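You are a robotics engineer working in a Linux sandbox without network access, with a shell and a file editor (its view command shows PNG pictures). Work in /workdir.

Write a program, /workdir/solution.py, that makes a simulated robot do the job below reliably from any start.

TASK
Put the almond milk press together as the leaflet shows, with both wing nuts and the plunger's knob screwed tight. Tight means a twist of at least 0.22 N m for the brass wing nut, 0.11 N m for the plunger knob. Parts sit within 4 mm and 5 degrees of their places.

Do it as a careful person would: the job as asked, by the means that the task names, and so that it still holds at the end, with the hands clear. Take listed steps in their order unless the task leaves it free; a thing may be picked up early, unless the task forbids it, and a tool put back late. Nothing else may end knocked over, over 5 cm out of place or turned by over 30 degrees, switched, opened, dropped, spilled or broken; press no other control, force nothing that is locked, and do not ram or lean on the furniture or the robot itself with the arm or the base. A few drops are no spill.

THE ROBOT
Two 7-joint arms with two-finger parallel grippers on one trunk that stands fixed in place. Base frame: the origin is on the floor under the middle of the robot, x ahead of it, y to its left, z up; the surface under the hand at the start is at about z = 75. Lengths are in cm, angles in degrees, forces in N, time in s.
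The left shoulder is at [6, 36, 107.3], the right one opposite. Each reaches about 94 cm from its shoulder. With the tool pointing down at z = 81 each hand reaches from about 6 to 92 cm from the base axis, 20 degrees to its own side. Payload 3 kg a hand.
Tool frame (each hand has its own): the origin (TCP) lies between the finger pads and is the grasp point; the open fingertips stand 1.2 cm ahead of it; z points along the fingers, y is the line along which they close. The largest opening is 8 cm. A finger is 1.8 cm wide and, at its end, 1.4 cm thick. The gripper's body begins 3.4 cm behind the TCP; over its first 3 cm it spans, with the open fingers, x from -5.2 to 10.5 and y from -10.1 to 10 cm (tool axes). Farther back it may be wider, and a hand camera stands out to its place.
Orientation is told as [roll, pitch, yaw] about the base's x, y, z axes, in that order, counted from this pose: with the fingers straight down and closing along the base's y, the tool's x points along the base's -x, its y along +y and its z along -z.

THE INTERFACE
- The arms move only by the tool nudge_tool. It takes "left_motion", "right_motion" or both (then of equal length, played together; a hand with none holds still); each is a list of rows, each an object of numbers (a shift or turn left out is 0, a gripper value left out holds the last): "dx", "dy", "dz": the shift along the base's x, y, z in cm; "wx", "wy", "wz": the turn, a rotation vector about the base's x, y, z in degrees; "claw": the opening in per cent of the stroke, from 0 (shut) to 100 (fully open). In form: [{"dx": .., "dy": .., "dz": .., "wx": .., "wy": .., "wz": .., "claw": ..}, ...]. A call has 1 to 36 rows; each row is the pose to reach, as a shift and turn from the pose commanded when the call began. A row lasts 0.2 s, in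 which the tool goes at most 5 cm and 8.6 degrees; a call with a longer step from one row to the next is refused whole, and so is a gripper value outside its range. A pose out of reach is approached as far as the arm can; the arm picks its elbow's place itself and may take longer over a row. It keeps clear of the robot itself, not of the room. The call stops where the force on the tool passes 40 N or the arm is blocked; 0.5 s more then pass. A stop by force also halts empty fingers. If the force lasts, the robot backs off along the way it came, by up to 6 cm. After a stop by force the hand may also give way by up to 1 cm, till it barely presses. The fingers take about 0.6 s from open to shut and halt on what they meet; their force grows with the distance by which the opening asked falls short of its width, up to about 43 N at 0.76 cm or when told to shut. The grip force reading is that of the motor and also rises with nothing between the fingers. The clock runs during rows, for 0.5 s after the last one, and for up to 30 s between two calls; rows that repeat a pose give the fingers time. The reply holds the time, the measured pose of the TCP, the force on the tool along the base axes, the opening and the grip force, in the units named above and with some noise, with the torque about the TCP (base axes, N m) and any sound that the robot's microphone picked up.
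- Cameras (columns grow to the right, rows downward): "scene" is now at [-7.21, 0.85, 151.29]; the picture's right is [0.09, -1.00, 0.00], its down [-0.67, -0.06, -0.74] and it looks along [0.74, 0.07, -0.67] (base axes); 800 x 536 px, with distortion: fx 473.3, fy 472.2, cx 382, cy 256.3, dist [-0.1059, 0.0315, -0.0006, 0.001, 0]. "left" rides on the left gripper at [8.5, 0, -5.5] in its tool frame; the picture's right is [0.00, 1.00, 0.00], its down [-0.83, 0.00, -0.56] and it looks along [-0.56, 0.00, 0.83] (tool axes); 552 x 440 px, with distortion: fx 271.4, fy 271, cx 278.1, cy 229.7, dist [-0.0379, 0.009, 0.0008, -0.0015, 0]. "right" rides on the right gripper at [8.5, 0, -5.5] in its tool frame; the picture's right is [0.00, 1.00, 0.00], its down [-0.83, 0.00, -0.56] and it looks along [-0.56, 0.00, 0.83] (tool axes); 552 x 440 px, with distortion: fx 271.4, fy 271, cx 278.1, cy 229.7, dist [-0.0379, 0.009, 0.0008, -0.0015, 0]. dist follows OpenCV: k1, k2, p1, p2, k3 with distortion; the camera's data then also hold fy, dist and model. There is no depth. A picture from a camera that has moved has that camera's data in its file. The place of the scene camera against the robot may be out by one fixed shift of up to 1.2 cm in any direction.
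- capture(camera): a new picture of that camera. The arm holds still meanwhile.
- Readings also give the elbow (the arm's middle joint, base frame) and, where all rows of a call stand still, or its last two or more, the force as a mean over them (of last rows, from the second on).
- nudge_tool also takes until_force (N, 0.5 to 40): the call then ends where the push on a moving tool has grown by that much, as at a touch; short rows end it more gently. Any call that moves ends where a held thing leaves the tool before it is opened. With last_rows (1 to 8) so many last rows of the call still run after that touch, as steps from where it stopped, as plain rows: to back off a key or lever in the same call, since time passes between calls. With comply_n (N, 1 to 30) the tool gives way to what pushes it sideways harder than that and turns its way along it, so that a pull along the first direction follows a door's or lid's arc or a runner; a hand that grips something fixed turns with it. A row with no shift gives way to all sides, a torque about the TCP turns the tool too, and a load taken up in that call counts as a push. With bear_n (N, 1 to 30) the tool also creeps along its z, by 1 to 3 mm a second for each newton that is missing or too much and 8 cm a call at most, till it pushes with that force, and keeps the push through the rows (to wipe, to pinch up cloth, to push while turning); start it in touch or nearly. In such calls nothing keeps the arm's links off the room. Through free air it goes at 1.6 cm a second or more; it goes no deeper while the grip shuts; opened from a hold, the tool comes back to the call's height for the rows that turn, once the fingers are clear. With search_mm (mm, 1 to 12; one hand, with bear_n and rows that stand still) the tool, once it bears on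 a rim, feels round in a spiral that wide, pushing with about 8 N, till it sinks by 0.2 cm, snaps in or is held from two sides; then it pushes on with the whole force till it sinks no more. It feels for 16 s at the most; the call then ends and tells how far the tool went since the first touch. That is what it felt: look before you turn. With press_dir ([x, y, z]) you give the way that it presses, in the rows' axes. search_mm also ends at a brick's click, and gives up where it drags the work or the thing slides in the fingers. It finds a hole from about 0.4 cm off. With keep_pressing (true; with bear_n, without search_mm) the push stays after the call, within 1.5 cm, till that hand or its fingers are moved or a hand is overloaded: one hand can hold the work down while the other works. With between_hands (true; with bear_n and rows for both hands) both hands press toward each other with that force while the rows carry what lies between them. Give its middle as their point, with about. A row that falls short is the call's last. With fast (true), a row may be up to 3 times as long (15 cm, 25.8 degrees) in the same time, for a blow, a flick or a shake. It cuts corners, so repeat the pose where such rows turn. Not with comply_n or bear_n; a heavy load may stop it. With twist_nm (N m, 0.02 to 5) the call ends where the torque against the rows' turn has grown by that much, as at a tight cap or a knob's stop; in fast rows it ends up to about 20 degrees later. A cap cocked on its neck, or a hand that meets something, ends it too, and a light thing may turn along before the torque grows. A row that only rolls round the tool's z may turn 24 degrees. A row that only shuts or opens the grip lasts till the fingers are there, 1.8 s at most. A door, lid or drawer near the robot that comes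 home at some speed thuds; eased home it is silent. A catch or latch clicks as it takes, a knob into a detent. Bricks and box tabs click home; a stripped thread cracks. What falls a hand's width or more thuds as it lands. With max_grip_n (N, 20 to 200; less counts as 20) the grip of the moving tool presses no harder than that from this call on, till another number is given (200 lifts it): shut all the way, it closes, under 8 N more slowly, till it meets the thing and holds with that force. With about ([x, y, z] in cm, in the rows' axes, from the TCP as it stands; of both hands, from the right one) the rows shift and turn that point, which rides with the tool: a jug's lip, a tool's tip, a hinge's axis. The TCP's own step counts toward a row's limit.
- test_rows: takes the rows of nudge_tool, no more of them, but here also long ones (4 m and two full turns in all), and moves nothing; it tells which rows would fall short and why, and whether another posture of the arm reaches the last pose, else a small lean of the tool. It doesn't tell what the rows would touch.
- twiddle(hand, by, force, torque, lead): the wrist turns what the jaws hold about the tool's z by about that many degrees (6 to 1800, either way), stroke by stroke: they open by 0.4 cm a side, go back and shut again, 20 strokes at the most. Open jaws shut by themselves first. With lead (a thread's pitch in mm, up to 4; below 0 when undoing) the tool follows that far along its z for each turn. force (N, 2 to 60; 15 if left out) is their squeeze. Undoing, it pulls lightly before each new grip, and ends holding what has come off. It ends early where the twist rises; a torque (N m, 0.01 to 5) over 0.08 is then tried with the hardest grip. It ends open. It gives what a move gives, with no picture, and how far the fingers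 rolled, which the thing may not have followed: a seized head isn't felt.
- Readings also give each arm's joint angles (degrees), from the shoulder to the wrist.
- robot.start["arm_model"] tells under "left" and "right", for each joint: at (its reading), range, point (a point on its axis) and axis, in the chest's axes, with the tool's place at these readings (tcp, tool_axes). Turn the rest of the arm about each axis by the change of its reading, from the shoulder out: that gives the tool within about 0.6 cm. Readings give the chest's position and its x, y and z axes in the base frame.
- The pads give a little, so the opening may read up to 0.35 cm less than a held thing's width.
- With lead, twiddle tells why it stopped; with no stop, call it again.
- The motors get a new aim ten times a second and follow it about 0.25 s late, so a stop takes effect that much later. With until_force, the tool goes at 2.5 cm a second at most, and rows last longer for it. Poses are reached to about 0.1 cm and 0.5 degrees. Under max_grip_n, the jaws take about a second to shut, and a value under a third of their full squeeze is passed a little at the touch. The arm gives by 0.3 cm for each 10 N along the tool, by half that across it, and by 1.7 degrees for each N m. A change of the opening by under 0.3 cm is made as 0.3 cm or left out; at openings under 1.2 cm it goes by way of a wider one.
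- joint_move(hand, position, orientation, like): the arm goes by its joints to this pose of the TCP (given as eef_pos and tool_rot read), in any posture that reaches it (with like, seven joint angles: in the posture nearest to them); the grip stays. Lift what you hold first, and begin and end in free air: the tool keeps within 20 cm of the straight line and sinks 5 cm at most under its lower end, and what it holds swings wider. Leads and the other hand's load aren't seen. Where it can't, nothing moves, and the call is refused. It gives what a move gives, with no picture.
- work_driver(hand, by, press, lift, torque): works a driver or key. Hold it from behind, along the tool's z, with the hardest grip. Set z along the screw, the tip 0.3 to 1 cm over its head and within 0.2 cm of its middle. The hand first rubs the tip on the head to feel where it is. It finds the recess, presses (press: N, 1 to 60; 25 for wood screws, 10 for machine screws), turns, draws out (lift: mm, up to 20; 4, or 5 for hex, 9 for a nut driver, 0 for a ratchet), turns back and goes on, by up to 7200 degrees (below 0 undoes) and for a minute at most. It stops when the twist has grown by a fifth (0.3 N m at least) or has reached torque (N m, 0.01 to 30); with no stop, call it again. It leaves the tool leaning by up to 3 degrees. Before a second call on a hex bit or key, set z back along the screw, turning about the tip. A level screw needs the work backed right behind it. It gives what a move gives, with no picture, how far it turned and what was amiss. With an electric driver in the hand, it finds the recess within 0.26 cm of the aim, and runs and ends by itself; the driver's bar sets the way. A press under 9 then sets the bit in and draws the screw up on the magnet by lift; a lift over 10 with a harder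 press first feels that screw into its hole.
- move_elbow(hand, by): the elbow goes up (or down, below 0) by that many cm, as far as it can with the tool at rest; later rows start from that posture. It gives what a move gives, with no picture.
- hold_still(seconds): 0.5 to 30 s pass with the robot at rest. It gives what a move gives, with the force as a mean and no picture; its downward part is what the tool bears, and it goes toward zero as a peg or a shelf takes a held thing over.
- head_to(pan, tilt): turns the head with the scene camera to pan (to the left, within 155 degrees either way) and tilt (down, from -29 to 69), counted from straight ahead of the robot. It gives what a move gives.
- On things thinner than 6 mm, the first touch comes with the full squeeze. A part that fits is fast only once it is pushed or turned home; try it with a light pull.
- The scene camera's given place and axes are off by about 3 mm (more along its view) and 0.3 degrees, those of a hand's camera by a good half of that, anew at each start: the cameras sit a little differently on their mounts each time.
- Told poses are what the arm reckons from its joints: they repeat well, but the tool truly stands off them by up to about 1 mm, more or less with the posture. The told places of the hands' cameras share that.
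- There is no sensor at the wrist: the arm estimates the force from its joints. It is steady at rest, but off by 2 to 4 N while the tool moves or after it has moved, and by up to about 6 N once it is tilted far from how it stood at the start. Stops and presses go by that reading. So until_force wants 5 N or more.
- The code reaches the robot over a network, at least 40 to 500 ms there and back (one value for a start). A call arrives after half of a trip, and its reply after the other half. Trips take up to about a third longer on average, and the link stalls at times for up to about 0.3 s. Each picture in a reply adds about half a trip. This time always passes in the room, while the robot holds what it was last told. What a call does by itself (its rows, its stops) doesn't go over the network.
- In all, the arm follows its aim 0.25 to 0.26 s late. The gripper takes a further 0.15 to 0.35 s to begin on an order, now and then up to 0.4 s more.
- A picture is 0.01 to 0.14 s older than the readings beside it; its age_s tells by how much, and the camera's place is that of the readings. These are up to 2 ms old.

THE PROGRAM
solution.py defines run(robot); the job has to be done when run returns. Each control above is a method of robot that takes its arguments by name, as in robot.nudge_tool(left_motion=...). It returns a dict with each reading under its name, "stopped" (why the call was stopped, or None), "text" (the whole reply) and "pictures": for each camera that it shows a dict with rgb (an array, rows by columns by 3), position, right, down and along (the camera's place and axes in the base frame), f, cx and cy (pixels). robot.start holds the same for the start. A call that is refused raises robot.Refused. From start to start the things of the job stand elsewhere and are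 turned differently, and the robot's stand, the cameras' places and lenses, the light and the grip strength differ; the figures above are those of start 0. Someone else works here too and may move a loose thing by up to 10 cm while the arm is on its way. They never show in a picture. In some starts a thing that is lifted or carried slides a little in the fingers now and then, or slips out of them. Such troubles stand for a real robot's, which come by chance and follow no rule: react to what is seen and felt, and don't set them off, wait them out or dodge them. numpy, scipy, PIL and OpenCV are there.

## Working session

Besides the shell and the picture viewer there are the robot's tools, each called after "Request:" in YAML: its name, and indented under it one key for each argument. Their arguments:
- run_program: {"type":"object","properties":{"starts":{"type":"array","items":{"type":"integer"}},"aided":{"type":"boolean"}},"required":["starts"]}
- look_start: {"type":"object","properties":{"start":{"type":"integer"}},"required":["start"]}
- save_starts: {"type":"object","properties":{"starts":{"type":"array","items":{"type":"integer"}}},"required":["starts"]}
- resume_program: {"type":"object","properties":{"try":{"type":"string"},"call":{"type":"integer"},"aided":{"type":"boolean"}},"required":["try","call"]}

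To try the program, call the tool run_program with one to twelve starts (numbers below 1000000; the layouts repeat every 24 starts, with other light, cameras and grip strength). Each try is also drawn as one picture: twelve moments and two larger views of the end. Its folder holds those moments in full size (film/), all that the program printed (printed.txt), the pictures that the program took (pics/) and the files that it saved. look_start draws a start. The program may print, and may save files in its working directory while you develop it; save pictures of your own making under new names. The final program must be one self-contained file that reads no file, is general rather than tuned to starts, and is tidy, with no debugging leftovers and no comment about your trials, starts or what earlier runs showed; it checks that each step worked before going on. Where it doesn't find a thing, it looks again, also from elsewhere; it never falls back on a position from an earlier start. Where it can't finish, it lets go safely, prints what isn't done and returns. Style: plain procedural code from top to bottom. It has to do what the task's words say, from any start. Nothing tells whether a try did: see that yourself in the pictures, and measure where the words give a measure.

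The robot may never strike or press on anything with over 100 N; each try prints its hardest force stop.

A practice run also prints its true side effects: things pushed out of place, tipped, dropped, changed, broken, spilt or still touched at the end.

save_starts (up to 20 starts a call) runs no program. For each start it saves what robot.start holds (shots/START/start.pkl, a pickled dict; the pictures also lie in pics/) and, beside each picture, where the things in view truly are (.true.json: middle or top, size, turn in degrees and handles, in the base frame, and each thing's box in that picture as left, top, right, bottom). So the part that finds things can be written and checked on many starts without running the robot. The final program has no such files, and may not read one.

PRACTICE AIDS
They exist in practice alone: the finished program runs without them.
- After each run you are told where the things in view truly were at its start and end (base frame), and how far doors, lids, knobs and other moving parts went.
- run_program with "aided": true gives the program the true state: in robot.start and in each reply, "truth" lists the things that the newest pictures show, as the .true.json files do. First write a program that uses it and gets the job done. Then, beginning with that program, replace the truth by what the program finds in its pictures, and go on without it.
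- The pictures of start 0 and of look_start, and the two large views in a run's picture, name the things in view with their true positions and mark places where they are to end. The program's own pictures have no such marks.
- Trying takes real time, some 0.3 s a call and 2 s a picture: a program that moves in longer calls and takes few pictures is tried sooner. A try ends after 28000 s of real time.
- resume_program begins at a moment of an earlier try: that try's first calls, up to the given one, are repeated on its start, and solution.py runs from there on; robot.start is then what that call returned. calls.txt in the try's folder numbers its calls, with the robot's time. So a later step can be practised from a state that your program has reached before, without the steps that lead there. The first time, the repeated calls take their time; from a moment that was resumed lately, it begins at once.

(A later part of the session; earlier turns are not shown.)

```bash
cd /workdir; cat src/00_head.py src/40_robot.py src/80_screw.py src/90_run.py
```

```text
"""Puts the almond milk press together.

Each part is found in the pictures by fitting a model of its edges, is carried by a grasp that was
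checked for reach and clearance, and is looked at again in its place. Lengths are in cm, angles in
degrees, and a pose is a 4 x 4 matrix in the base frame.
"""
import contextlib
import itertools

import cv2
import numpy as np
from scipy.spatial.transform import Rotation

HANDS = ("left", "right")
X, Y, Z = np.eye(3)


# ---------------------------------------------------------------- poses

def pose_at(place=(0, 0, 0), axes=np.eye(3)):
    pose = np.eye(4)
    pose[:3, :3], pose[:3, 3] = axes, place
    return pose


def shift(x=0.0, y=0.0, z=0.0):
    return pose_at((x, y, z))


def turn(axis, angle=1.0):
    """A turn by angle about a unit axis, or by a rotation vector alone."""
    return pose_at(axes=cv2.Rodrigues(np.radians(angle) * np.asarray(axis, float))[0])


def inverse(pose):
    return np.linalg.inv(pose)


def apply(pose, points):
    return np.asarray(points, float) @ pose[:3, :3].T + pose[:3, 3]


def unit(vectors):
    return vectors / np.maximum(np.linalg.norm(vectors, axis=-1, keepdims=True), 1e-9)


def turn_between(a, b):
    """The rotation vector, in base axes, that leads from pose a to pose b."""
    return Rotation.from_matrix(b[:3, :3] @ a[:3, :3].T).as_rotvec(degrees=True)


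def angle_between(u, v):
    return float(np.degrees(np.arccos(np.clip(unit(u) @ unit(v), -1, 1))))


def tilt_of(pose):
    return angle_between(pose[:3, 2], Z)


def heading_of(vector):
    return float(np.degrees(np.arctan2(vector[1], vector[0])))


def turned_about(pose, rotation, point):
    """The pose after a turn (in base axes) about a point."""
    return pose_at(point) @ rotation @ pose_at(-np.asarray(point, float)) @ pose


def aligning(u, v):
    """The smallest turn that brings direction u onto direction v."""
    axis = np.cross(u, v)
    return turn(unit(axis) if np.linalg.norm(axis) > 1e-6 else X, angle_between(u, v))


# ---------------------------------------------------------------- driving the robot

CAMERA_MOUNT = shift(8.5, 0, -5.5) @ turn(Y, -34.24) @ turn(Z, 90)
PAD_EDGES = [((0.96, 4.15, 0.91), (0.96, 4.8, 0.91)), ((0.96, 4.883, 0.8), (0.96, 4.883, -0.35)),
             ((0.76, 4.8, -0.556), (-0.54, 4.8, -0.556)), ((-0.49, 4.15, -0.725), (-0.49, 4.65, -0.725))]
SHAPES["pads"] = dict(shape([], [edge_rows(spread(np.multiply(a, mirror), np.multiply(b, mirror), 0.07),
                                           unit(np.subtract(b, a) * mirror), X, X, True)
                                 for a, b in PAD_EDGES for mirror in ((1, 1, 1), (1, -1, 1))]),
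                      middle=CAMERA_MOUNT[:3, 3], radius=0)

LIGHT_GRIP, FULL_GRIP = 20, 200

# The latest readings, and what has been measured about the cameras and the pose readings.
READING = {}
CAMERA_FIX = {}
COLOUR_CAST = {}
READING_BIAS = {}


def command(robot, name, **arguments):
    reply = getattr(robot, name)(**arguments)
    READING.update(reply)
    if "left the tool" in (reply["stopped"] or ""):
        READING.update(robot.hold_still(seconds=1.5))
    return reply


def read_pose(hand):
    axes = Rotation.from_euler("xyz", READING[hand + "_tool_rot"], degrees=True).as_matrix()
    return pose_at(READING[hand + "_eef_pos"], axes) @ DOWN


def offset_between(a, b):
    return np.r_[b[:3, 3] - a[:3, 3], turn_between(a, b)]


def offset_by(pose, offset):
    return shift(*offset[:3]) @ turned_about(pose, turn(offset[3:]), pose[:3, 3])


def tool_pose(hand):
    """The tool's pose in the frame that the hand's camera reports in."""
    return offset_by(read_pose(hand), np.mean(READING_BIAS[hand][-6:], 0))


def opening_of(hand):
    return READING[hand + "_grip_width"]


def camera_pose(picture):
    axes = np.array([picture["right"], picture["down"], picture["along"]], float).T
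    return pose_at(picture["position"], Rotation.from_matrix(axes).as_matrix())


def calibrate_hand_camera(hand, picture):
    """Finds how the camera sits on its mount from where it sees the open fingers' pads."""
    view = make_view(picture, CAMERA_MOUNT)
    pads, score = np.eye(4), 0.0
    for start in sorted(lattice(*[np.linspace(-0.6, 0.6, 7)] * 3), key=np.linalg.norm):
        found = fit("pads", pose_at(start), [view], slack=(0.3, 0.3, 0.3, 0.17, 0.17, 0.17), anchor=np.eye(4))
        pads, score = found if found[1] > score else (pads, score)
        if score > 0.8:
            break
    CAMERA_FIX[hand] = inverse(pads) @ CAMERA_MOUNT
    COLOUR_CAST[hand] = colour_cast(picture["rgb"])


def hand_view(hand, picture, opening):
    tool = camera_pose(picture) @ inverse(CAMERA_MOUNT)
    view = dict(make_view(picture, tool @ CAMERA_FIX[hand], COLOUR_CAST[hand]), tool=tool)
    pad = itertools.product((-0.95, 0.95), (-0.05, 1.5), (-0.65, 1.25))
    stem = itertools.product((-1.1, 1.1), (0.6, 2.6), (-3.4, -2.0))
    neck = itertools.product((-1.0, 1.0), (0.8, 1.5), (-0.6,))
    for block in (np.array(list(pad)), np.array([*stem, *neck])):
        for side in (1, -1):
            corners = to_pixels(view, apply(tool, (block + (0, opening / 2, 0)) * (1, side, 1)))
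            cv2.fillConvexPoly(view["free"], cv2.convexHull(corners.astype(np.int32)), 0)
    view["free"] = cv2.erode(view["free"], np.ones((3, 3), np.uint8))
    return view


def look(robot, hand):
    picture = robot.capture(camera=hand)["pictures"][hand]
    view = hand_view(hand, picture, opening_of(hand))
    READING_BIAS[hand].append(offset_between(read_pose(hand), view["tool"]))
    return view


def line_between(a, b, step=3.0, turn_step=7.0, wind=0):
    """Poses from a (left out) to b; wind adds whole turns about the tool's z."""
    swing = aligning(a[:3, 2], b[:3, 2])
    roll = turn_between(np.eye(4), inverse(swing @ a) @ b)[2] + 360 * wind
    swing = turn_between(np.eye(4), swing)
    travel = b[:3, 3] - a[:3, 3]
    count = int(np.ceil(max(np.linalg.norm(travel) / step, np.hypot(np.linalg.norm(swing), roll) / turn_step, 1)))
    return [pose_at(a[:3, 3] + part * travel, (turn(swing, part) @ a @ turn(Z, roll * part))[:3, :3])
            for part in np.arange(1, count + 1) / count]


def row_of(offset):
    return dict(zip(("dx", "dy", "dz", "wx", "wy", "wz"), map(float, offset)))


def rows_for(start, poses, opening=None):
    rows = [row_of(offset_between(start, pose)) for pose in poses]
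    if opening is not None:
        rows = [dict(row, claw=float(np.clip(100 * opening / FULL_OPENING, 0, 100))) for row in rows]
    return rows


def follow(robot, hand, poses, opening=None, **options):
    """Plays a path; gives the reason if it was stopped."""
    start = tool_pose(hand)
    for first in range(0, len(poses), 22):
        piece = poses[first:first + 22]
        stopped = command(robot, "nudge_tool", **{hand + "_motion": rows_for(start, piece, opening)}, **options)["stopped"]
        if stopped:
            return stopped
        start = piece[-1]
    return None


def move(robot, hand, target, step=3.0, opening=None, **options):
    return follow(robot, hand, line_between(tool_pose(hand), target, step), opening, **options)


def is_near(a, b, distance, angle):
    offset = offset_between(a, b)
    return np.linalg.norm(offset[:3]) < distance and np.linalg.norm(offset[3:]) < angle


def move_exactly(robot, hand, target):
    """Moves, and makes up for what the arm fell short; tells whether it got there."""
    for _ in range(3):
        if is_near(tool_pose(hand), target, 0.035, 0.2):
            break
        if move(robot, hand, target, 2.0):
            return False
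    return is_near(tool_pose(hand), target, 0.2, 1.0)


def feel_down(robot, hand, depth, step=0.3, force=6):
    """Lowers the tool by depth, or till it meets something; gives how far it fell short."""
    start = tool_pose(hand)
    nearly, there = shift(z=-max(depth - 0.7, 0)) @ start, shift(z=-depth) @ start
    follow(robot, hand, line_between(start, nearly, step) + line_between(nearly, there, min(step, 0.12)), until_force=force)
    return depth - (start[2, 3] - tool_pose(hand)[2, 3])


def rise(robot, hand, height, step=1.5):
    return move(robot, hand, shift(z=height) @ tool_pose(hand), step)


def set_jaws(robot, hand, opening, **options):
    command(robot, "nudge_tool", **{hand + "_motion": rows_for(np.eye(4), [np.eye(4)] * 2, opening)}, **options)
    return opening_of(hand)


# ---------------------------------------------------------------- screwing

PITCH = 0.125

# How far nuts and knob go down as they are screwed on.
SCREWED = dict(nut=0.75, knob=0.8)

FORK, FORK_HEIGHT, NUT_STROKE, STROKE_SINK, NUT_TORQUE = 2.1, 1.6, 205, 0.06, 0.44
KNOB_HEIGHT, KNOB_STROKE, KNOB_TORQUE = 2.9, 250, 0.12


def roll_rows(angle, row_angle, sink=0.0):
    count = int(np.ceil(abs(angle) / row_angle))
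    return [{"wz": angle * part, "dz": -sink * part} for part in map(float, np.arange(1, count + 1) / count)]


def roll(robot, hand, angle, row_angle, sink=0.0, **options):
    """Turns the downward tool, clockwise if angle is below 0; tells whether it was stopped."""
    return bool(command(robot, "nudge_tool", **{hand + "_motion": roll_rows(angle, row_angle, sink)}, **options)["stopped"])


def twist_of(hand):
    return READING[hand + "_moment"][2]


def turn_left(hand, end):
    """How far the tool has yet to turn clockwise to the heading of a pose."""
    return (heading_of(tool_pose(hand)[:3, 0]) - heading_of(end[:3, 0]) + 60) % 360 - 60


def thread_left(name):
    """How far a nut or the knob stands above its height when screwed down."""
    return WORLD[name][2, 3] - (TABLE + SEAT_HEIGHT[kind_of(name)] - SCREWED[kind_of(name)])


def measure_on_press(robot, hand, name, seat):
    """Measures a nut or the knob on its thread, if need be from a second side; tells whether it is there."""
    kind = kind_of(name)
    starts = [shift(z=-depth) @ seat @ turn(Z, heading) for depth in np.linspace(0, SCREWED[kind], 3)
              for heading in range(0, 180 if kind == "nut" else 1, 20)]
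    slack = (0.04, 0.04, 0.3, 3, 3, 20) if kind == "nut" else (0.1, 0.1, 0.3, 3, 3, 20)
    for angle in (0, 70):
        if angle:
            roll(robot, hand, angle, 22)
        view = look(robot, hand)
        notice_changes(view, [name])
        locate_press(view)
        pose, score = best_of([fit_among(name, WORLD["press"] @ start, [view], slack, (10, 6, 4, 2.5, 1.5)) for start in starts])
        if angle:
            roll(robot, hand, -angle, 22)
        if score > SEEN + 0.1 * (not angle):
            WORLD[name] = pose
            return True
    return False


def wings_resist(hand):
    """Whether the wings press the fork apart, as they do once the nut is down."""
    return READING[hand + "_gripper_force"] > 5


def pull_nut_tight(robot, hand, idle, twists):
    """Turns on in small steps, as single torque readings are rough; tells whether the nut holds against it.

    The readings are added to idle or to twists. If the wings resist for long without the torque being reached,
    the base is turning on the table.
    """
    slack = 0
    while slack < 8:
        slack = 0 if wings_resist(hand) else slack + 1
        (idle if slack else twists).append(twist_of(hand))
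        if len(twists) > 10 or (len(twists) > 2 and np.mean(sorted(twists)[-3:]) - np.mean(idle[-8:]) > NUT_TORQUE):
            return True
        roll(robot, hand, -2, 1)
    return False


def nut_stroke(robot, hand, end, loose, idle, twists):
    """Turns the fork to the heading of a pose, step by step unless the nut is loose; tells whether it came tight."""
    for _ in range(20):
        angle = turn_left(hand, end) if loose else min(turn_left(hand, end), 14)
        if angle < 5:
            break
        stopped = roll(robot, hand, -angle, 23 if loose else 7, STROKE_SINK * angle / NUT_STROKE, twist_nm=0.45)
        loose = False
        if not stopped and not wings_resist(hand):
            idle.append(twist_of(hand))
        elif pull_nut_tight(robot, hand, idle, twists):
            return True
    return False


def turn_nut(robot, hand, name, middle):
    """Turns a nut with the nearly shut fingers as a fork round its wings, till it is tight; tells whether it is."""
    end = turned_about(middle, turn(Z, -NUT_STROKE / 2), middle[:3, 3])
    wings = (heading_of(WORLD[name][:3, 0]) - heading_of(middle[:3, 0]) + 90) % 180 - 90
    roll(robot, hand, wings, 22)
    above = turned_about(middle, turn(Z, wings), middle[:3, 3])
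    if not move_exactly(robot, hand, above) or feel_down(robot, hand, PEEK, 0.5) > 0.3:
        return False
    set_jaws(robot, hand, FORK, max_grip_n=FULL_GRIP)
    idle, twists = [twist_of(hand)], []
    loose_strokes = (min(thread_left(name), SCREWED["nut"]) - 0.2) / STROKE_SINK
    for stroke in range(20):
        tight = nut_stroke(robot, hand, end, stroke < loose_strokes - 0.5, idle, twists)
        if tight:
            break
        rows = roll_rows(NUT_STROKE - turn_left(hand, end), 23)
        command(robot, "nudge_tool", **{hand + "_motion": [{"claw": 62}, *rows, dict(rows[-1], claw=100 * FORK / FULL_OPENING)]})
    roll(robot, hand, 25, 8)
    return tight


def turn_knob(robot, hand, name, middle):
    """Turns the knob while pressing on it, so that the plunger holds against it; tells whether it is tight."""
    roll(robot, hand, KNOB_STROKE / 2, 22)
    start = turned_about(middle, turn(Z, KNOB_STROKE / 2), middle[:3, 3])
    if not move_exactly(robot, hand, start) or feel_down(robot, hand, PEEK, 0.5) > 0.3:
        return False
    lowest, idle, held = start[2, 3] - PEEK - SCREWED["knob"], [], 0
    height = max(lowest, WORLD[name][2, 3] + KNOB_HEIGHT)
    for _ in range(20):
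        if set_jaws(robot, hand, 0, max_grip_n=FULL_GRIP) < 3.4:
            return False
        idle.append(twist_of(hand))
        push = float(np.clip(0.7 * READING[hand + "_gripper_force"], 16, 20))
        height = max(lowest, height - PITCH * KNOB_STROKE / 360)
        if height > lowest + 0.05:
            roll(robot, hand, -KNOB_STROKE, 12, bear_n=16)
        else:
            twists, steps = [], [(KNOB_STROKE - 28 - 130 * held, 12)] + [(4, 4)] * 7
            for number, (angle, row_angle) in enumerate(steps, 1):
                roll(robot, hand, -angle, row_angle, bear_n=push, keep_pressing=number < len(steps))
                twists.append(twist_of(hand))
            held = held + 1 if np.mean(twists) - np.mean(idle) > KNOB_TORQUE else 0
            if held == 2:
                return True
        set_jaws(robot, hand, 5.4)
        idle.append(twist_of(hand))
        # After pressing, the arm still aims lower than it stands, so it is lifted as it turns back.
        rows = roll_rows((heading_of(start[:3, 0]) - heading_of(tool_pose(hand)[:3, 0]) + 60) % 360 - 60, 23)
        command(robot, "nudge_tool", **{hand + "_motion": [dict(row, dz=1.5) for row in [{}, *rows]]})
        move(robot, hand, at_height(start, height))
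    return False


def screw_on(robot, name, seat):
    """Screws a nut or the knob down from where it was put on; tells whether it is down and tight."""
    kind = kind_of(name)
    over = seat[:3, 3] + (PEEK + (FORK_HEIGHT if kind == "nut" else KNOB_HEIGHT)) * Z
    for _ in range(3):
        hand = turning_hand(apply(WORLD["press"], over))[0]
        if not travel(robot, hand, stroke_middle(hand, apply(WORLD["press"], over)), OPENING[kind]):
            continue
        if not measure_on_press(robot, hand, name, seat):
            return False
        middle = stroke_middle(hand, apply(WORLD["press"], over))
        if not is_near(tool_pose(hand), middle, 1, 20) or not move_exactly(robot, hand, middle):
            continue
        tight = (turn_nut if kind == "nut" else turn_knob)(robot, hand, name, middle)
        set_jaws(robot, hand, OPENING[kind])
        move_exactly(robot, hand, at_height(tool_pose(hand), middle[2, 3]))
        if not measure_on_press(robot, hand, name, seat):
            return False
        if tight and thread_left(name) < 0.3:
            return True
    raise Stuck(f"the {name} could not be screwed tight")


# ---------------------------------------------------------------- the job

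def wake_up(robot):
    """Measures the hands' cameras; gives the views of the start."""
    for table in (WORLD, BUILT, LOAD, MISSES):
        table.clear()
    SHAPES["press"] = SHAPES["base"]
    READING.update(robot.start)
    views = []
    for hand in HANDS:
        picture = robot.start["pictures"][hand]
        calibrate_hand_camera(hand, picture)
        views.append(hand_view(hand, picture, opening_of(hand)))
        READING_BIAS[hand] = [offset_between(read_pose(hand), views[-1]["tool"])]
    return views


def clear_hands(robot):
    """Sets down what is still held, and takes both hands away from the table."""
    if still_held():
        put_down(robot)
    for hand in HANDS if "leaflet" in WORLD else ():
        if not is_near(tool_pose(hand), PARKED[hand], 5, 20):
            travel(robot, hand, PARKED[hand])


def run(robot):
    try:
        find_everything(robot, wake_up(robot))
        make_room(robot)
        for name in PARTS:
            if name in PARTS[:PARTS.index("crossbar") + 1]:
                clear_ahead(robot)
            build_in(robot, name)
        print("The press is put together.")
    except (Stuck, robot.Refused) as reason:
        print(f"Stopped: {reason}. Not done: {', '.join(name for name in PARTS if name not in BUILT)}.")
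    with contextlib.suppress(robot.Refused):
        clear_hands(robot)
```

```bash
cd /workdir; cat src/50_plan.py
```

```text
# ---------------------------------------------------------------- planning grasps and routes

SWEEP = (0, 1.2, 3, 5.5, 9, 13, 17)
PEEK = 4.0
DETOUR = 5.0

# The tool poses that could not be reached, or at which a grasp has failed.
MISSES = []


def gaps_to_world(centres, radii, skip=()):
    """How far each ball is from the table, its ends, the row of things beside the leaflet and all known things."""
    radii = np.broadcast_to(radii, centres.shape[:-1])
    back, side, up = np.moveaxis(apply(inverse(WORLD["leaflet"]), centres), -1, 0)
    row = np.maximum(3.5 - back, np.minimum(up - 3.5, np.maximum(up - 13, -side)))
    gaps = np.min([up, TABLE_END + np.minimum(up / 3, 12) - np.abs(side), row, 13 - back], 0) - radii
    for name, pose in WORLD.items():
        kind = kind_of(name).replace("board", "board_with_margin")
        form = SHAPES[kind]
        local = np.abs(apply(inverse(pose), centres) - form["middle"])
        near = (local - form["reach"]).max(-1) - radii < np.minimum(gaps, 3)
        if name not in skip and near.any():
            gaps[near] = np.minimum(gaps[near], distance_to(kind, pose, centres[near]) - radii[near])
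    return gaps


def pose_costs(hand, poses, opening, rise, skip=()):
    """The cost of coming down to each tool pose from rise above it; infinite where it can't be done."""
    local = hand_balls(opening)
    costs, room = np.full(len(poses), np.inf), np.full(len(poses), 3.0)
    able = np.flatnonzero((poses[:, 2, :3] @ local[:, :3].T + poses[:, 2, 3:] - local[:, 3]).min(1) > TABLE + 0.05)
    effort = np.maximum(strain(hand, poses[able]), strain(hand, shift(z=rise) @ poses[able]))
    slant = np.degrees(np.arccos(np.clip(-poses[able, 2, 2], -1, 1)))
    able, ease = able[effort < 1], (2 * effort ** 2 + (np.minimum(slant, 45) / 35) ** 2)[effort < 1]
    for height in SWEEP:
        gaps = gaps_to_world(*arm_balls(hand, shift(z=height) @ poses[able], opening), skip)
        room[able] = np.minimum(room[able], gaps[:, 2 * len(FINGER):].min(1))
        clear = (gaps[:, :2 * len(FINGER)].min(1) > 0.05) & (room[able] > 0.3)
        able, ease = able[clear], ease[clear]
    costs[able] = ease + 0.25 * (3 - room[able]) ** 2
    for miss in MISSES:
        costs += 4 * (np.linalg.norm(poses[:, :3, 3] - miss[:3, 3], axis=1) < 1.5) * (np.abs(poses[:, :3, 1] @ miss[:3, 1]) > 0.93)
    return costs


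def grasps(point, closing, pointing, leans, cost=0.0, on_pad=(0, 0.35)):
    """Tool poses in a part's frame, leaning about the closing line, that have point at on_pad (x, z of the tool)."""
    found = []
    for side, lean in itertools.product((1, -1), leans):
        across, ahead = side * unit(np.array(closing, float)), unit(np.array(pointing, float))
        pose = pose_at(point, np.array([np.cross(across, ahead), across, ahead]).T) @ turn(Y, lean)
        found.append((pose @ shift(-on_pad[0], 0, -on_pad[1]), cost))
    return found


LEANS = (0, -12, 12, -24, 24, -36, 36)
WIDE_LEANS = LEANS + (-48, 48, -60, 60, -75, 75, -90, 90)
ANY_LEAN = range(-180, 180, 6)
GRASPS = dict(
    bowl=grasps((5.41, 0, 3.8), (1, 0, -0.144), (-0.144, 0, -1), LEANS),
    stand=grasps((0, 0, 1.15), Y, -Z, LEANS[:3]) + grasps((0, 0, 1.55), Y, -Z, LEANS[:5], 1)
    + [grasp for out in circle(1, 0, 16)[:8] for grasp in grasps(4.25 * out + 2.1 * Z, out, -Z, LEANS[:1], 3)],
    disc=grasps((0, 0, 1.3), Y, -Z, LEANS[:1]) + grasps((0, 0, 1.5), Y, -Z, LEANS[1:]),
    cylinder=grasps((3.76, 0, 6.65), X, -Z, LEANS) + grasps((3.76, 0, 6.85), X, -Z, WIDE_LEANS[7:11], 3),
    plunger=grasps((0, 0, 14.3), Y, -Z, WIDE_LEANS) + grasps((0, 0, 9), Y, -Z, WIDE_LEANS[7:], 1, (0, 0.7))
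    + grasps((0, 0, 4.5), Y, -Z, WIDE_LEANS[3:], 2, (0, 0.7)) + grasps((3.0, 0, 1.08), Z, -X, LEANS[:1], 4),
    sleeve=grasps((0, 0, 11.95), Y, -Z, WIDE_LEANS) + grasps((0, 0, 11.5), Y, -Z, WIDE_LEANS[7:], 1, (0, 0.75)),
    crossbar=grasps((3.7, 0, 1.1), Y, -Z, LEANS[:1]) + grasps((3.7, 0, 1.3), Y, -Z, LEANS[1:])
    + grasps((5.8, 0, 1.3), Y, -Z, LEANS, 1) + grasps((8, 0, 1.3), Y, -Z, LEANS, 3)
    + grasps((3.7, 0, 1.97), Y, -Z, LEANS[:1], 4),
    nut=[grasp for cost, on_pad in ((0, (0, 0.6)), (0.8, (0, 0.88)), (1.2, (0.4, 0.8)), (1.2, (-0.4, 0.8)))
         for grasp in grasps((0, 0, 1.6), X, -Z, ANY_LEAN, cost, on_pad)],
    knob=grasps((0, 0, 2.55), X, -Z, ANY_LEAN) + grasps((0, 0, 2.35), X, -Z, ANY_LEAN, 1, (0, 0.75)),
)

# Pinches about the middle of a lying nut, in level axes. They only serve to move it to a better place.
PINCHES = [grasp for closing in circle(1, 0, 24)[:12]
           for cost, on_pad in ((2, (0, 0.6)), (2, (0.45, 0.8)), (2, (-0.45, 0.8)), (2.3, (0, 1.0)), (4, (0, 1.35)))
           for grasp in grasps((0, 0, 0), closing, -Z, (0, -14, 14, -28, 28, -36, 36, -45, 45), cost, on_pad)]
OPENING = dict(bowl=2.4, stand=2.0, disc=3.0, cylinder=2.4, plunger=3.4, sleeve=3.6, crossbar=5.4, nut=5.0, knob=5.8)

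# How far above its seat each part is held to line it up, and how far above it it is let go.
RISE = dict(bowl=1.0, stand=4.6, disc=1.6, cylinder=1.4, plunger=8.0, sleeve=16.3, crossbar=6.4, nut=1.2, knob=1.0)
EARLY = dict(sleeve=0.8)
ANY_TURN = np.array([turn(Z, angle) for angle in range(0, 360, 15)])
HALF_TURN = ANY_TURN[::12]
REVERSIBLE = ("sleeve", "cylinder")


def look_alikes(kind):
    """The turns that leave a part looking the same."""
    if kind in REVERSIBLE:
        return np.r_[ANY_TURN, shift(z=2 * SHAPES[kind]["middle"][2]) @ turn(X, 180) @ ANY_TURN]
    return HALF_TURN if kind in ("stand", "crossbar", "nut") else ANY_TURN


def levelled(kind, pose):
    """For a part on its side, the pose turned about its axis so that its x lies level."""
    if not 40 < tilt_of(pose) < 160 or kind in ("stand", "crossbar"):
        return pose
    across = unit(np.cross(Z, pose[:3, 2]))
    return pose_at(pose[:3, 3], np.array([across, np.cross(pose[:3, 2], across), pose[:3, 2]]).T)


def sight_costs(tools, height):
    """The cost of the hand's camera seeing the spot under the tool, at a height, from low down or at its picture's edge."""
    cameras = tools @ CAMERA_MOUNT
    rays = unit(tools[..., :3, 3] * (1, 1, 0) + height * Z - cameras[..., :3, 3])
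    aside = np.degrees(np.arccos(np.sum(rays * cameras[..., :3, 2], -1)))
    low = 35 + np.degrees(np.arcsin(rays[..., 2]))
    costs = (np.maximum(aside - 22, 0) / 5) ** 2 + (np.maximum(low, 0) / 10) ** 2
    return np.where(costs < 9, costs, np.inf)


def best_tool_poses(hand, name, goal, grips, near=None):
    """For each grip (a tool pose in the part's frame), its best place on the part at a goal, and the cost.

    A goal has the part's pose, the turns that may be given to it, the height to come down from, the cost of what is
    left to do, and whether it is final. With near, poses far from that tool pose cost more.
    """
    tools = goal["pose"] @ goal["turns"] @ grips[:, None]
    costs = goal["onward"] + (sight_costs(tools, goal["pose"][2, 3]) if goal["final"] else np.zeros(tools.shape[:2]))
    before, WORLD[name] = WORLD[name], goal["pose"]
    skip = [name] if goal["final"] or LOAD else []
    costs[np.isfinite(costs)] += pose_costs(hand, tools[np.isfinite(costs)], OPENING[kind_of(name)], goal["rise"], skip)
    WORLD[name] = before
    if near is not None:
        costs += 0.35 * np.linalg.norm(tools[..., :3, :3] - near[:3, :3], axis=(-2, -1))
    best = np.arange(len(grips)), costs.argmin(1)
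    return tools[best], costs[best]


def resting_goal(pose, turns, onward=0.0):
    return dict(pose=pose, turns=turns, rise=PEEK, onward=onward, final=False)


def seat_goal(name, seat):
    kind = kind_of(name)
    return dict(pose=WORLD["press"] @ seat @ shift(z=EARLY.get(kind, 0)), rise=RISE[kind], onward=0.0, final=True,
                turns=HALF_TURN if kind == "crossbar" else ANY_TURN)


def goal_costs(hand, name, goal, grips):
    return best_tool_poses(hand, name, goal, grips)[1]


def grasp_table(options):
    return (np.array(column) for column in zip(*options))


def free_spots(name):
    """A few clear places on each board, those nearest to the robot first."""
    spots, radius = [], min(SHAPES[kind_of(name)]["reach"][:2].max(), 6)
    for board in [other for other in WORLD if kind_of(other) == "board"]:
        places = apply(WORLD[board], lattice((-8, 0, 8), (-8, 0, 8), (BOARD_TOP,)))
        places = places[gaps_to_world(places + 3.5 * Z, 0.0, [name]) > 2.4]
        clear = [place for place in places if all(np.min(distance_to(kind, pose, place + np.outer((0.5, 2), Z))) > radius + 2
                                                  for kind, pose in things_near(place, 12, [name]))]
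        spots += sorted(clear, key=lambda place: np.hypot(place[0] - 50, place[1]))[:2]
    return spots


def stopovers(name, seat):
    """Goals on the boards where a part can be set down, to be taken again by a grip that suits its seat."""
    kind, goals = kind_of(name), []
    grips, extra = grasp_table(GRASPS[kind])
    ways = dict(nut=[(90, 360)], knob=[(0, 0), (99, 360)], crossbar=[(0, 180)], stand=[(0, 180)]).get(kind, [(0, 0)])
    if kind == "nut" and tilt_of(WORLD[name]) > 130:
        ways.append((122, 360))
    if kind in ("plunger", *REVERSIBLE) and tilt_of(WORLD[name]) > 45:
        ways += AS_FALLEN[kind]
    seated = {hand: goal_costs(hand, name, seat_goal(name, seat), grips) + extra for hand in HANDS}
    for spot, (tilt, period) in itertools.product(free_spots(name), ways):
        for heading in range(0, max(period, 1), 30):
            pose = pose_at(spot) @ lying(kind, turn(Z, heading) @ turn(X, tilt))
            goal = resting_goal(pose, look_alikes(kind), DETOUR + 0.04 * np.linalg.norm(spot - middle_of(name)))
            if stands_free(name, pose):
                useful = {hand: np.isfinite(seated[hand]) for hand in HANDS}
                onward = np.concatenate([goal_costs(hand, name, goal, grips[useful[hand]]) + seated[hand][useful[hand]]
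                                         for hand in HANDS])
                goals.append(dict(goal, pose=shift(z=0.6) @ pose, onward=onward.min(initial=np.inf)))
    return [goal for goal in goals if np.isfinite(goal["onward"])]


def centred_pinches(grips):
    """Centres grips on a nut between the two places that the pads touch; also gives the cost of these lying askew."""
    points = carried(inverse(grips), SHAPES["nut"]["edges"][::3, :3])
    askew = []
    for reach in (1.15, 0.9):
        on_pad = (np.abs(points[..., 0]) < reach - 0.25) & (np.abs(points[..., 2] - 0.2) < reach - 0.2)
        weights = np.exp(15 * np.multiply.outer((1, -1), points[..., 1])) * on_pad
        touches = np.einsum("sgp,gpa->sga", weights, points) / (weights.sum(2, keepdims=True) + 1e-30)
        askew.append(np.degrees(np.arccos(unit(touches[0] - touches[1])[:, 1])))
    costs = (np.max(askew, 0) / 12) ** 2
    # Squeezed nearly along its axis, a nut turns square to the pads by itself.
    costs = np.where((np.abs(grips[:, 2, 1]) > 0.94) & on_pad.any(1), np.minimum(costs, 2.5), costs)
    return grips @ np.array([shift(y=y) for y in touches.mean(0)[:, 1]]), np.where(costs < 9, costs, np.inf)


def ways_to_take(name, hand, pinch=False, near=None):
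    """The best grips (in the part's frame) on a part as it lies, their tool poses and their costs."""
    kind = kind_of(name)
    pose, turns = (WORLD[name], ANY_TURN[:1]) if pinch else (levelled(kind, WORLD[name]), look_alikes(kind))
    grips, extra = grasp_table(PINCHES if pinch else GRASPS[kind])
    if pinch:
        grips, risks = centred_pinches(inverse(pose) @ pose_at(middle_of(name)) @ turn(Z, heading_of(pose[:3, 0])) @ grips)
        extra = extra + risks
    tools, costs = best_tool_poses(hand, name, resting_goal(pose, turns), grips, near)
    able = np.argsort(costs + extra)[:min(60, np.isfinite(costs + extra).sum())]
    return grips[able], tools[able], (costs + extra)[able]


def best_pick(name, goals, near):
    """The cost, hand and tool pose of the best way to take a part to one of some goals, and the goals it serves."""
    choices, aside = [(np.inf, None, None, goals)], [goal for goal in goals if not goal["final"]]
    for hand, pinch in itertools.product(HANDS, (False, True) if aside and kind_of(name) == "nut" else (False,)):
        grips, tools, costs = ways_to_take(name, hand, pinch, near.get(hand))
        served = aside if pinch else goals
        if len(grips) and served:
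            costs = costs + np.min([goal_costs(hand, name, goal, grips) for goal in served], 0)
            choices.append((costs.min() + 0.6 * (hand not in near), hand, tools[costs.argmin()], served))
    return min(choices, key=lambda choice: choice[0])


def taking_cost(name):
    return min(ways_to_take(name, hand, pinch)[2].min(initial=np.inf)
               for hand in HANDS for pinch in {False, kind_of(name) == "nut"})


def stroke_middle(hand, place):
    """The tool pose, pointing down at a place, that leaves the wrist the most room to turn both ways."""
    poses = pose_at(place) @ np.array([turn(Z, heading) for heading in range(0, 360, 5)]) @ DOWN
    return poses[np.abs(posture(hand, poses)["roll"] + 45).argmin()]


def turning_hand(place):
    """The hand that reaches a place from above more easily, and its strain there."""
    arms = {hand: stroke_middle(hand, place)[None] for hand in HANDS}
    hand = min(HANDS, key=lambda hand: posture(hand, arms[hand])["span"][0])
    return hand, strain(hand, arms[hand])[0]


def within_reach(hand, poses):
    """The poses, drawn toward the shoulder as far as the arm needs."""
    poses = np.array(poses)
    for _ in range(3):
        arm = posture(hand, poses)
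        back = unit(((6, 36 * SIDE[hand], 0) - arm["wrist"]) * (1, 1, 0))
        poses[:, :3, 3] += back * np.maximum(arm["span"] - 71.3, 0)[:, None]
    return poses


def outline_points(kind):
    edges = SHAPES[kind]["edges"]
    return edges[np.linspace(0, len(edges) - 1, 120).astype(int), :3]


def at_height(pose, height):
    return shift(z=height - pose[2, 3]) @ pose


def cargo_points(load):
    return apply(load["grip"], outline_points(kind_of(load["name"]))) if load else np.zeros((0, 3))


def room_along(hand, path, opening, load):
    """How near the arm and its load come to anything, at each pose of a path; exact up to 5 cm."""
    centres, radii = arm_balls(hand, path, opening)
    cargo = carried(path, cargo_points(load))
    radii = np.r_[radii, np.zeros(cargo.shape[1])]
    return gaps_to_world(np.concatenate([centres, cargo], 1), radii + 2, [load.get("name")]).min(1) + 2


def passing_height(load):
    """What a long way keeps above. Loose parts may have been moved, but nuts and knob bounce far if they fall from high."""
    if not load:
        return TABLE + 20
    loose = [name for name in WORLD if kind_of(name) in GRASPS and name != load["name"] and kind_of(load["name"]) not in SCREWED]
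    return max((apply(WORLD[name], outline_points(kind_of(name)))[:, 2].max() + 2 for name in loose), default=TABLE)


def let_down(hand, start, level, goal, opening, load, lowest):
    """The way from start along a level path, no higher than it has to be, so that a part that slips doesn't fall far."""
    heights, free = level[:, 2, 3].copy(), np.ones(len(level), bool)
    for height in np.arange(heights[0] - 1.5, lowest, -1.5):
        poses = within_reach(hand, [at_height(pose, height) for pose in level])
        free &= (room_along(hand, poses, opening, load) > 4.5) & (strain(hand, poses) < 1.1)
        heights[free] = height
    heights = np.r_[start[2, 3], heights, goal[2, 3]]
    heights = np.max([heights[:-2], heights[1:-1], heights[2:]], 0)
    heights = np.minimum(np.maximum.accumulate(heights), np.maximum.accumulate(heights[::-1])[::-1])
    corners = [start] + [at_height(pose, height) for pose, height in zip(level, heights)]
    return list(within_reach(hand, [pose for a, b in zip(corners, corners[1:]) for pose in line_between(a, b, 4.2, 8)]))


def route(hand, start, goal, opening, load):
    """The room to spare on the best way from start to goal, its poses as far as above goal, and its end."""
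    points = np.vstack([hand_balls(opening)[:, :3], cargo_points(load)])
    hang = max(pose[2, 3] - apply(pose, points)[:, 2].min() for pose in (start, goal))
    floor, lowest = max(start[2, 3], goal[2, 3]), passing_height(load) + hang
    heights = sorted({max(floor, TABLE + height + hang) for height in (0, 6, 10, 16, 22, 26, 31)})
    if np.linalg.norm(goal[:2, 3] - start[:2, 3]) > 12:
        heights = [height for height in heights if height >= lowest] + [height for height in heights[::-1] if height < lowest]
    best = (-np.inf, None, None)
    for back, height, wind in itertools.product((0, 12, 24), heights, (0, 1, -1)):
        corners = [start, at_height(start, height), at_height(goal, height), goal]
        if back:
            corners[2:2] = [shift(-back) @ corners[1], shift(-back) @ corners[2]]
        legs = [line_between(a, b, 3.8, 7.5, wind * (index == len(corners) // 2 - 1)) + [b]
                for index, (a, b) in enumerate(zip(corners, corners[1:]))]
        path = within_reach(hand, [start] + sum(legs, []))
        if np.abs(np.diff(posture(hand, path)["roll"])).max() > 90:
            continue
        # Straight above its ends the path needs no more room than was asked of the ends themselves.
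        aside = np.min([np.linalg.norm(path[:, :2, 3] - end[:2, 3], axis=1)
                        + [np.linalg.norm(turn_between(end, pose)) / 8 for pose in path] for end in (start, goal)], 0)
        spare = np.min(room_along(hand, path, opening, load) - np.minimum(aside - 0.5, 2.5))
        spare -= 3 * max(0, strain(hand, path).max() - 1.1)
        if spare > best[0]:
            best = (spare, path, legs)
        if spare >= 0:
            break
    spare, path, legs = best
    if path is None:
        return best
    if load:
        return spare, let_down(hand, start, path[len(legs[0]) - 1:-len(legs[-1])], goal, opening, load, lowest), path[-1]
    return spare, list(path[1:-len(legs[-1])]), path[-1]
```

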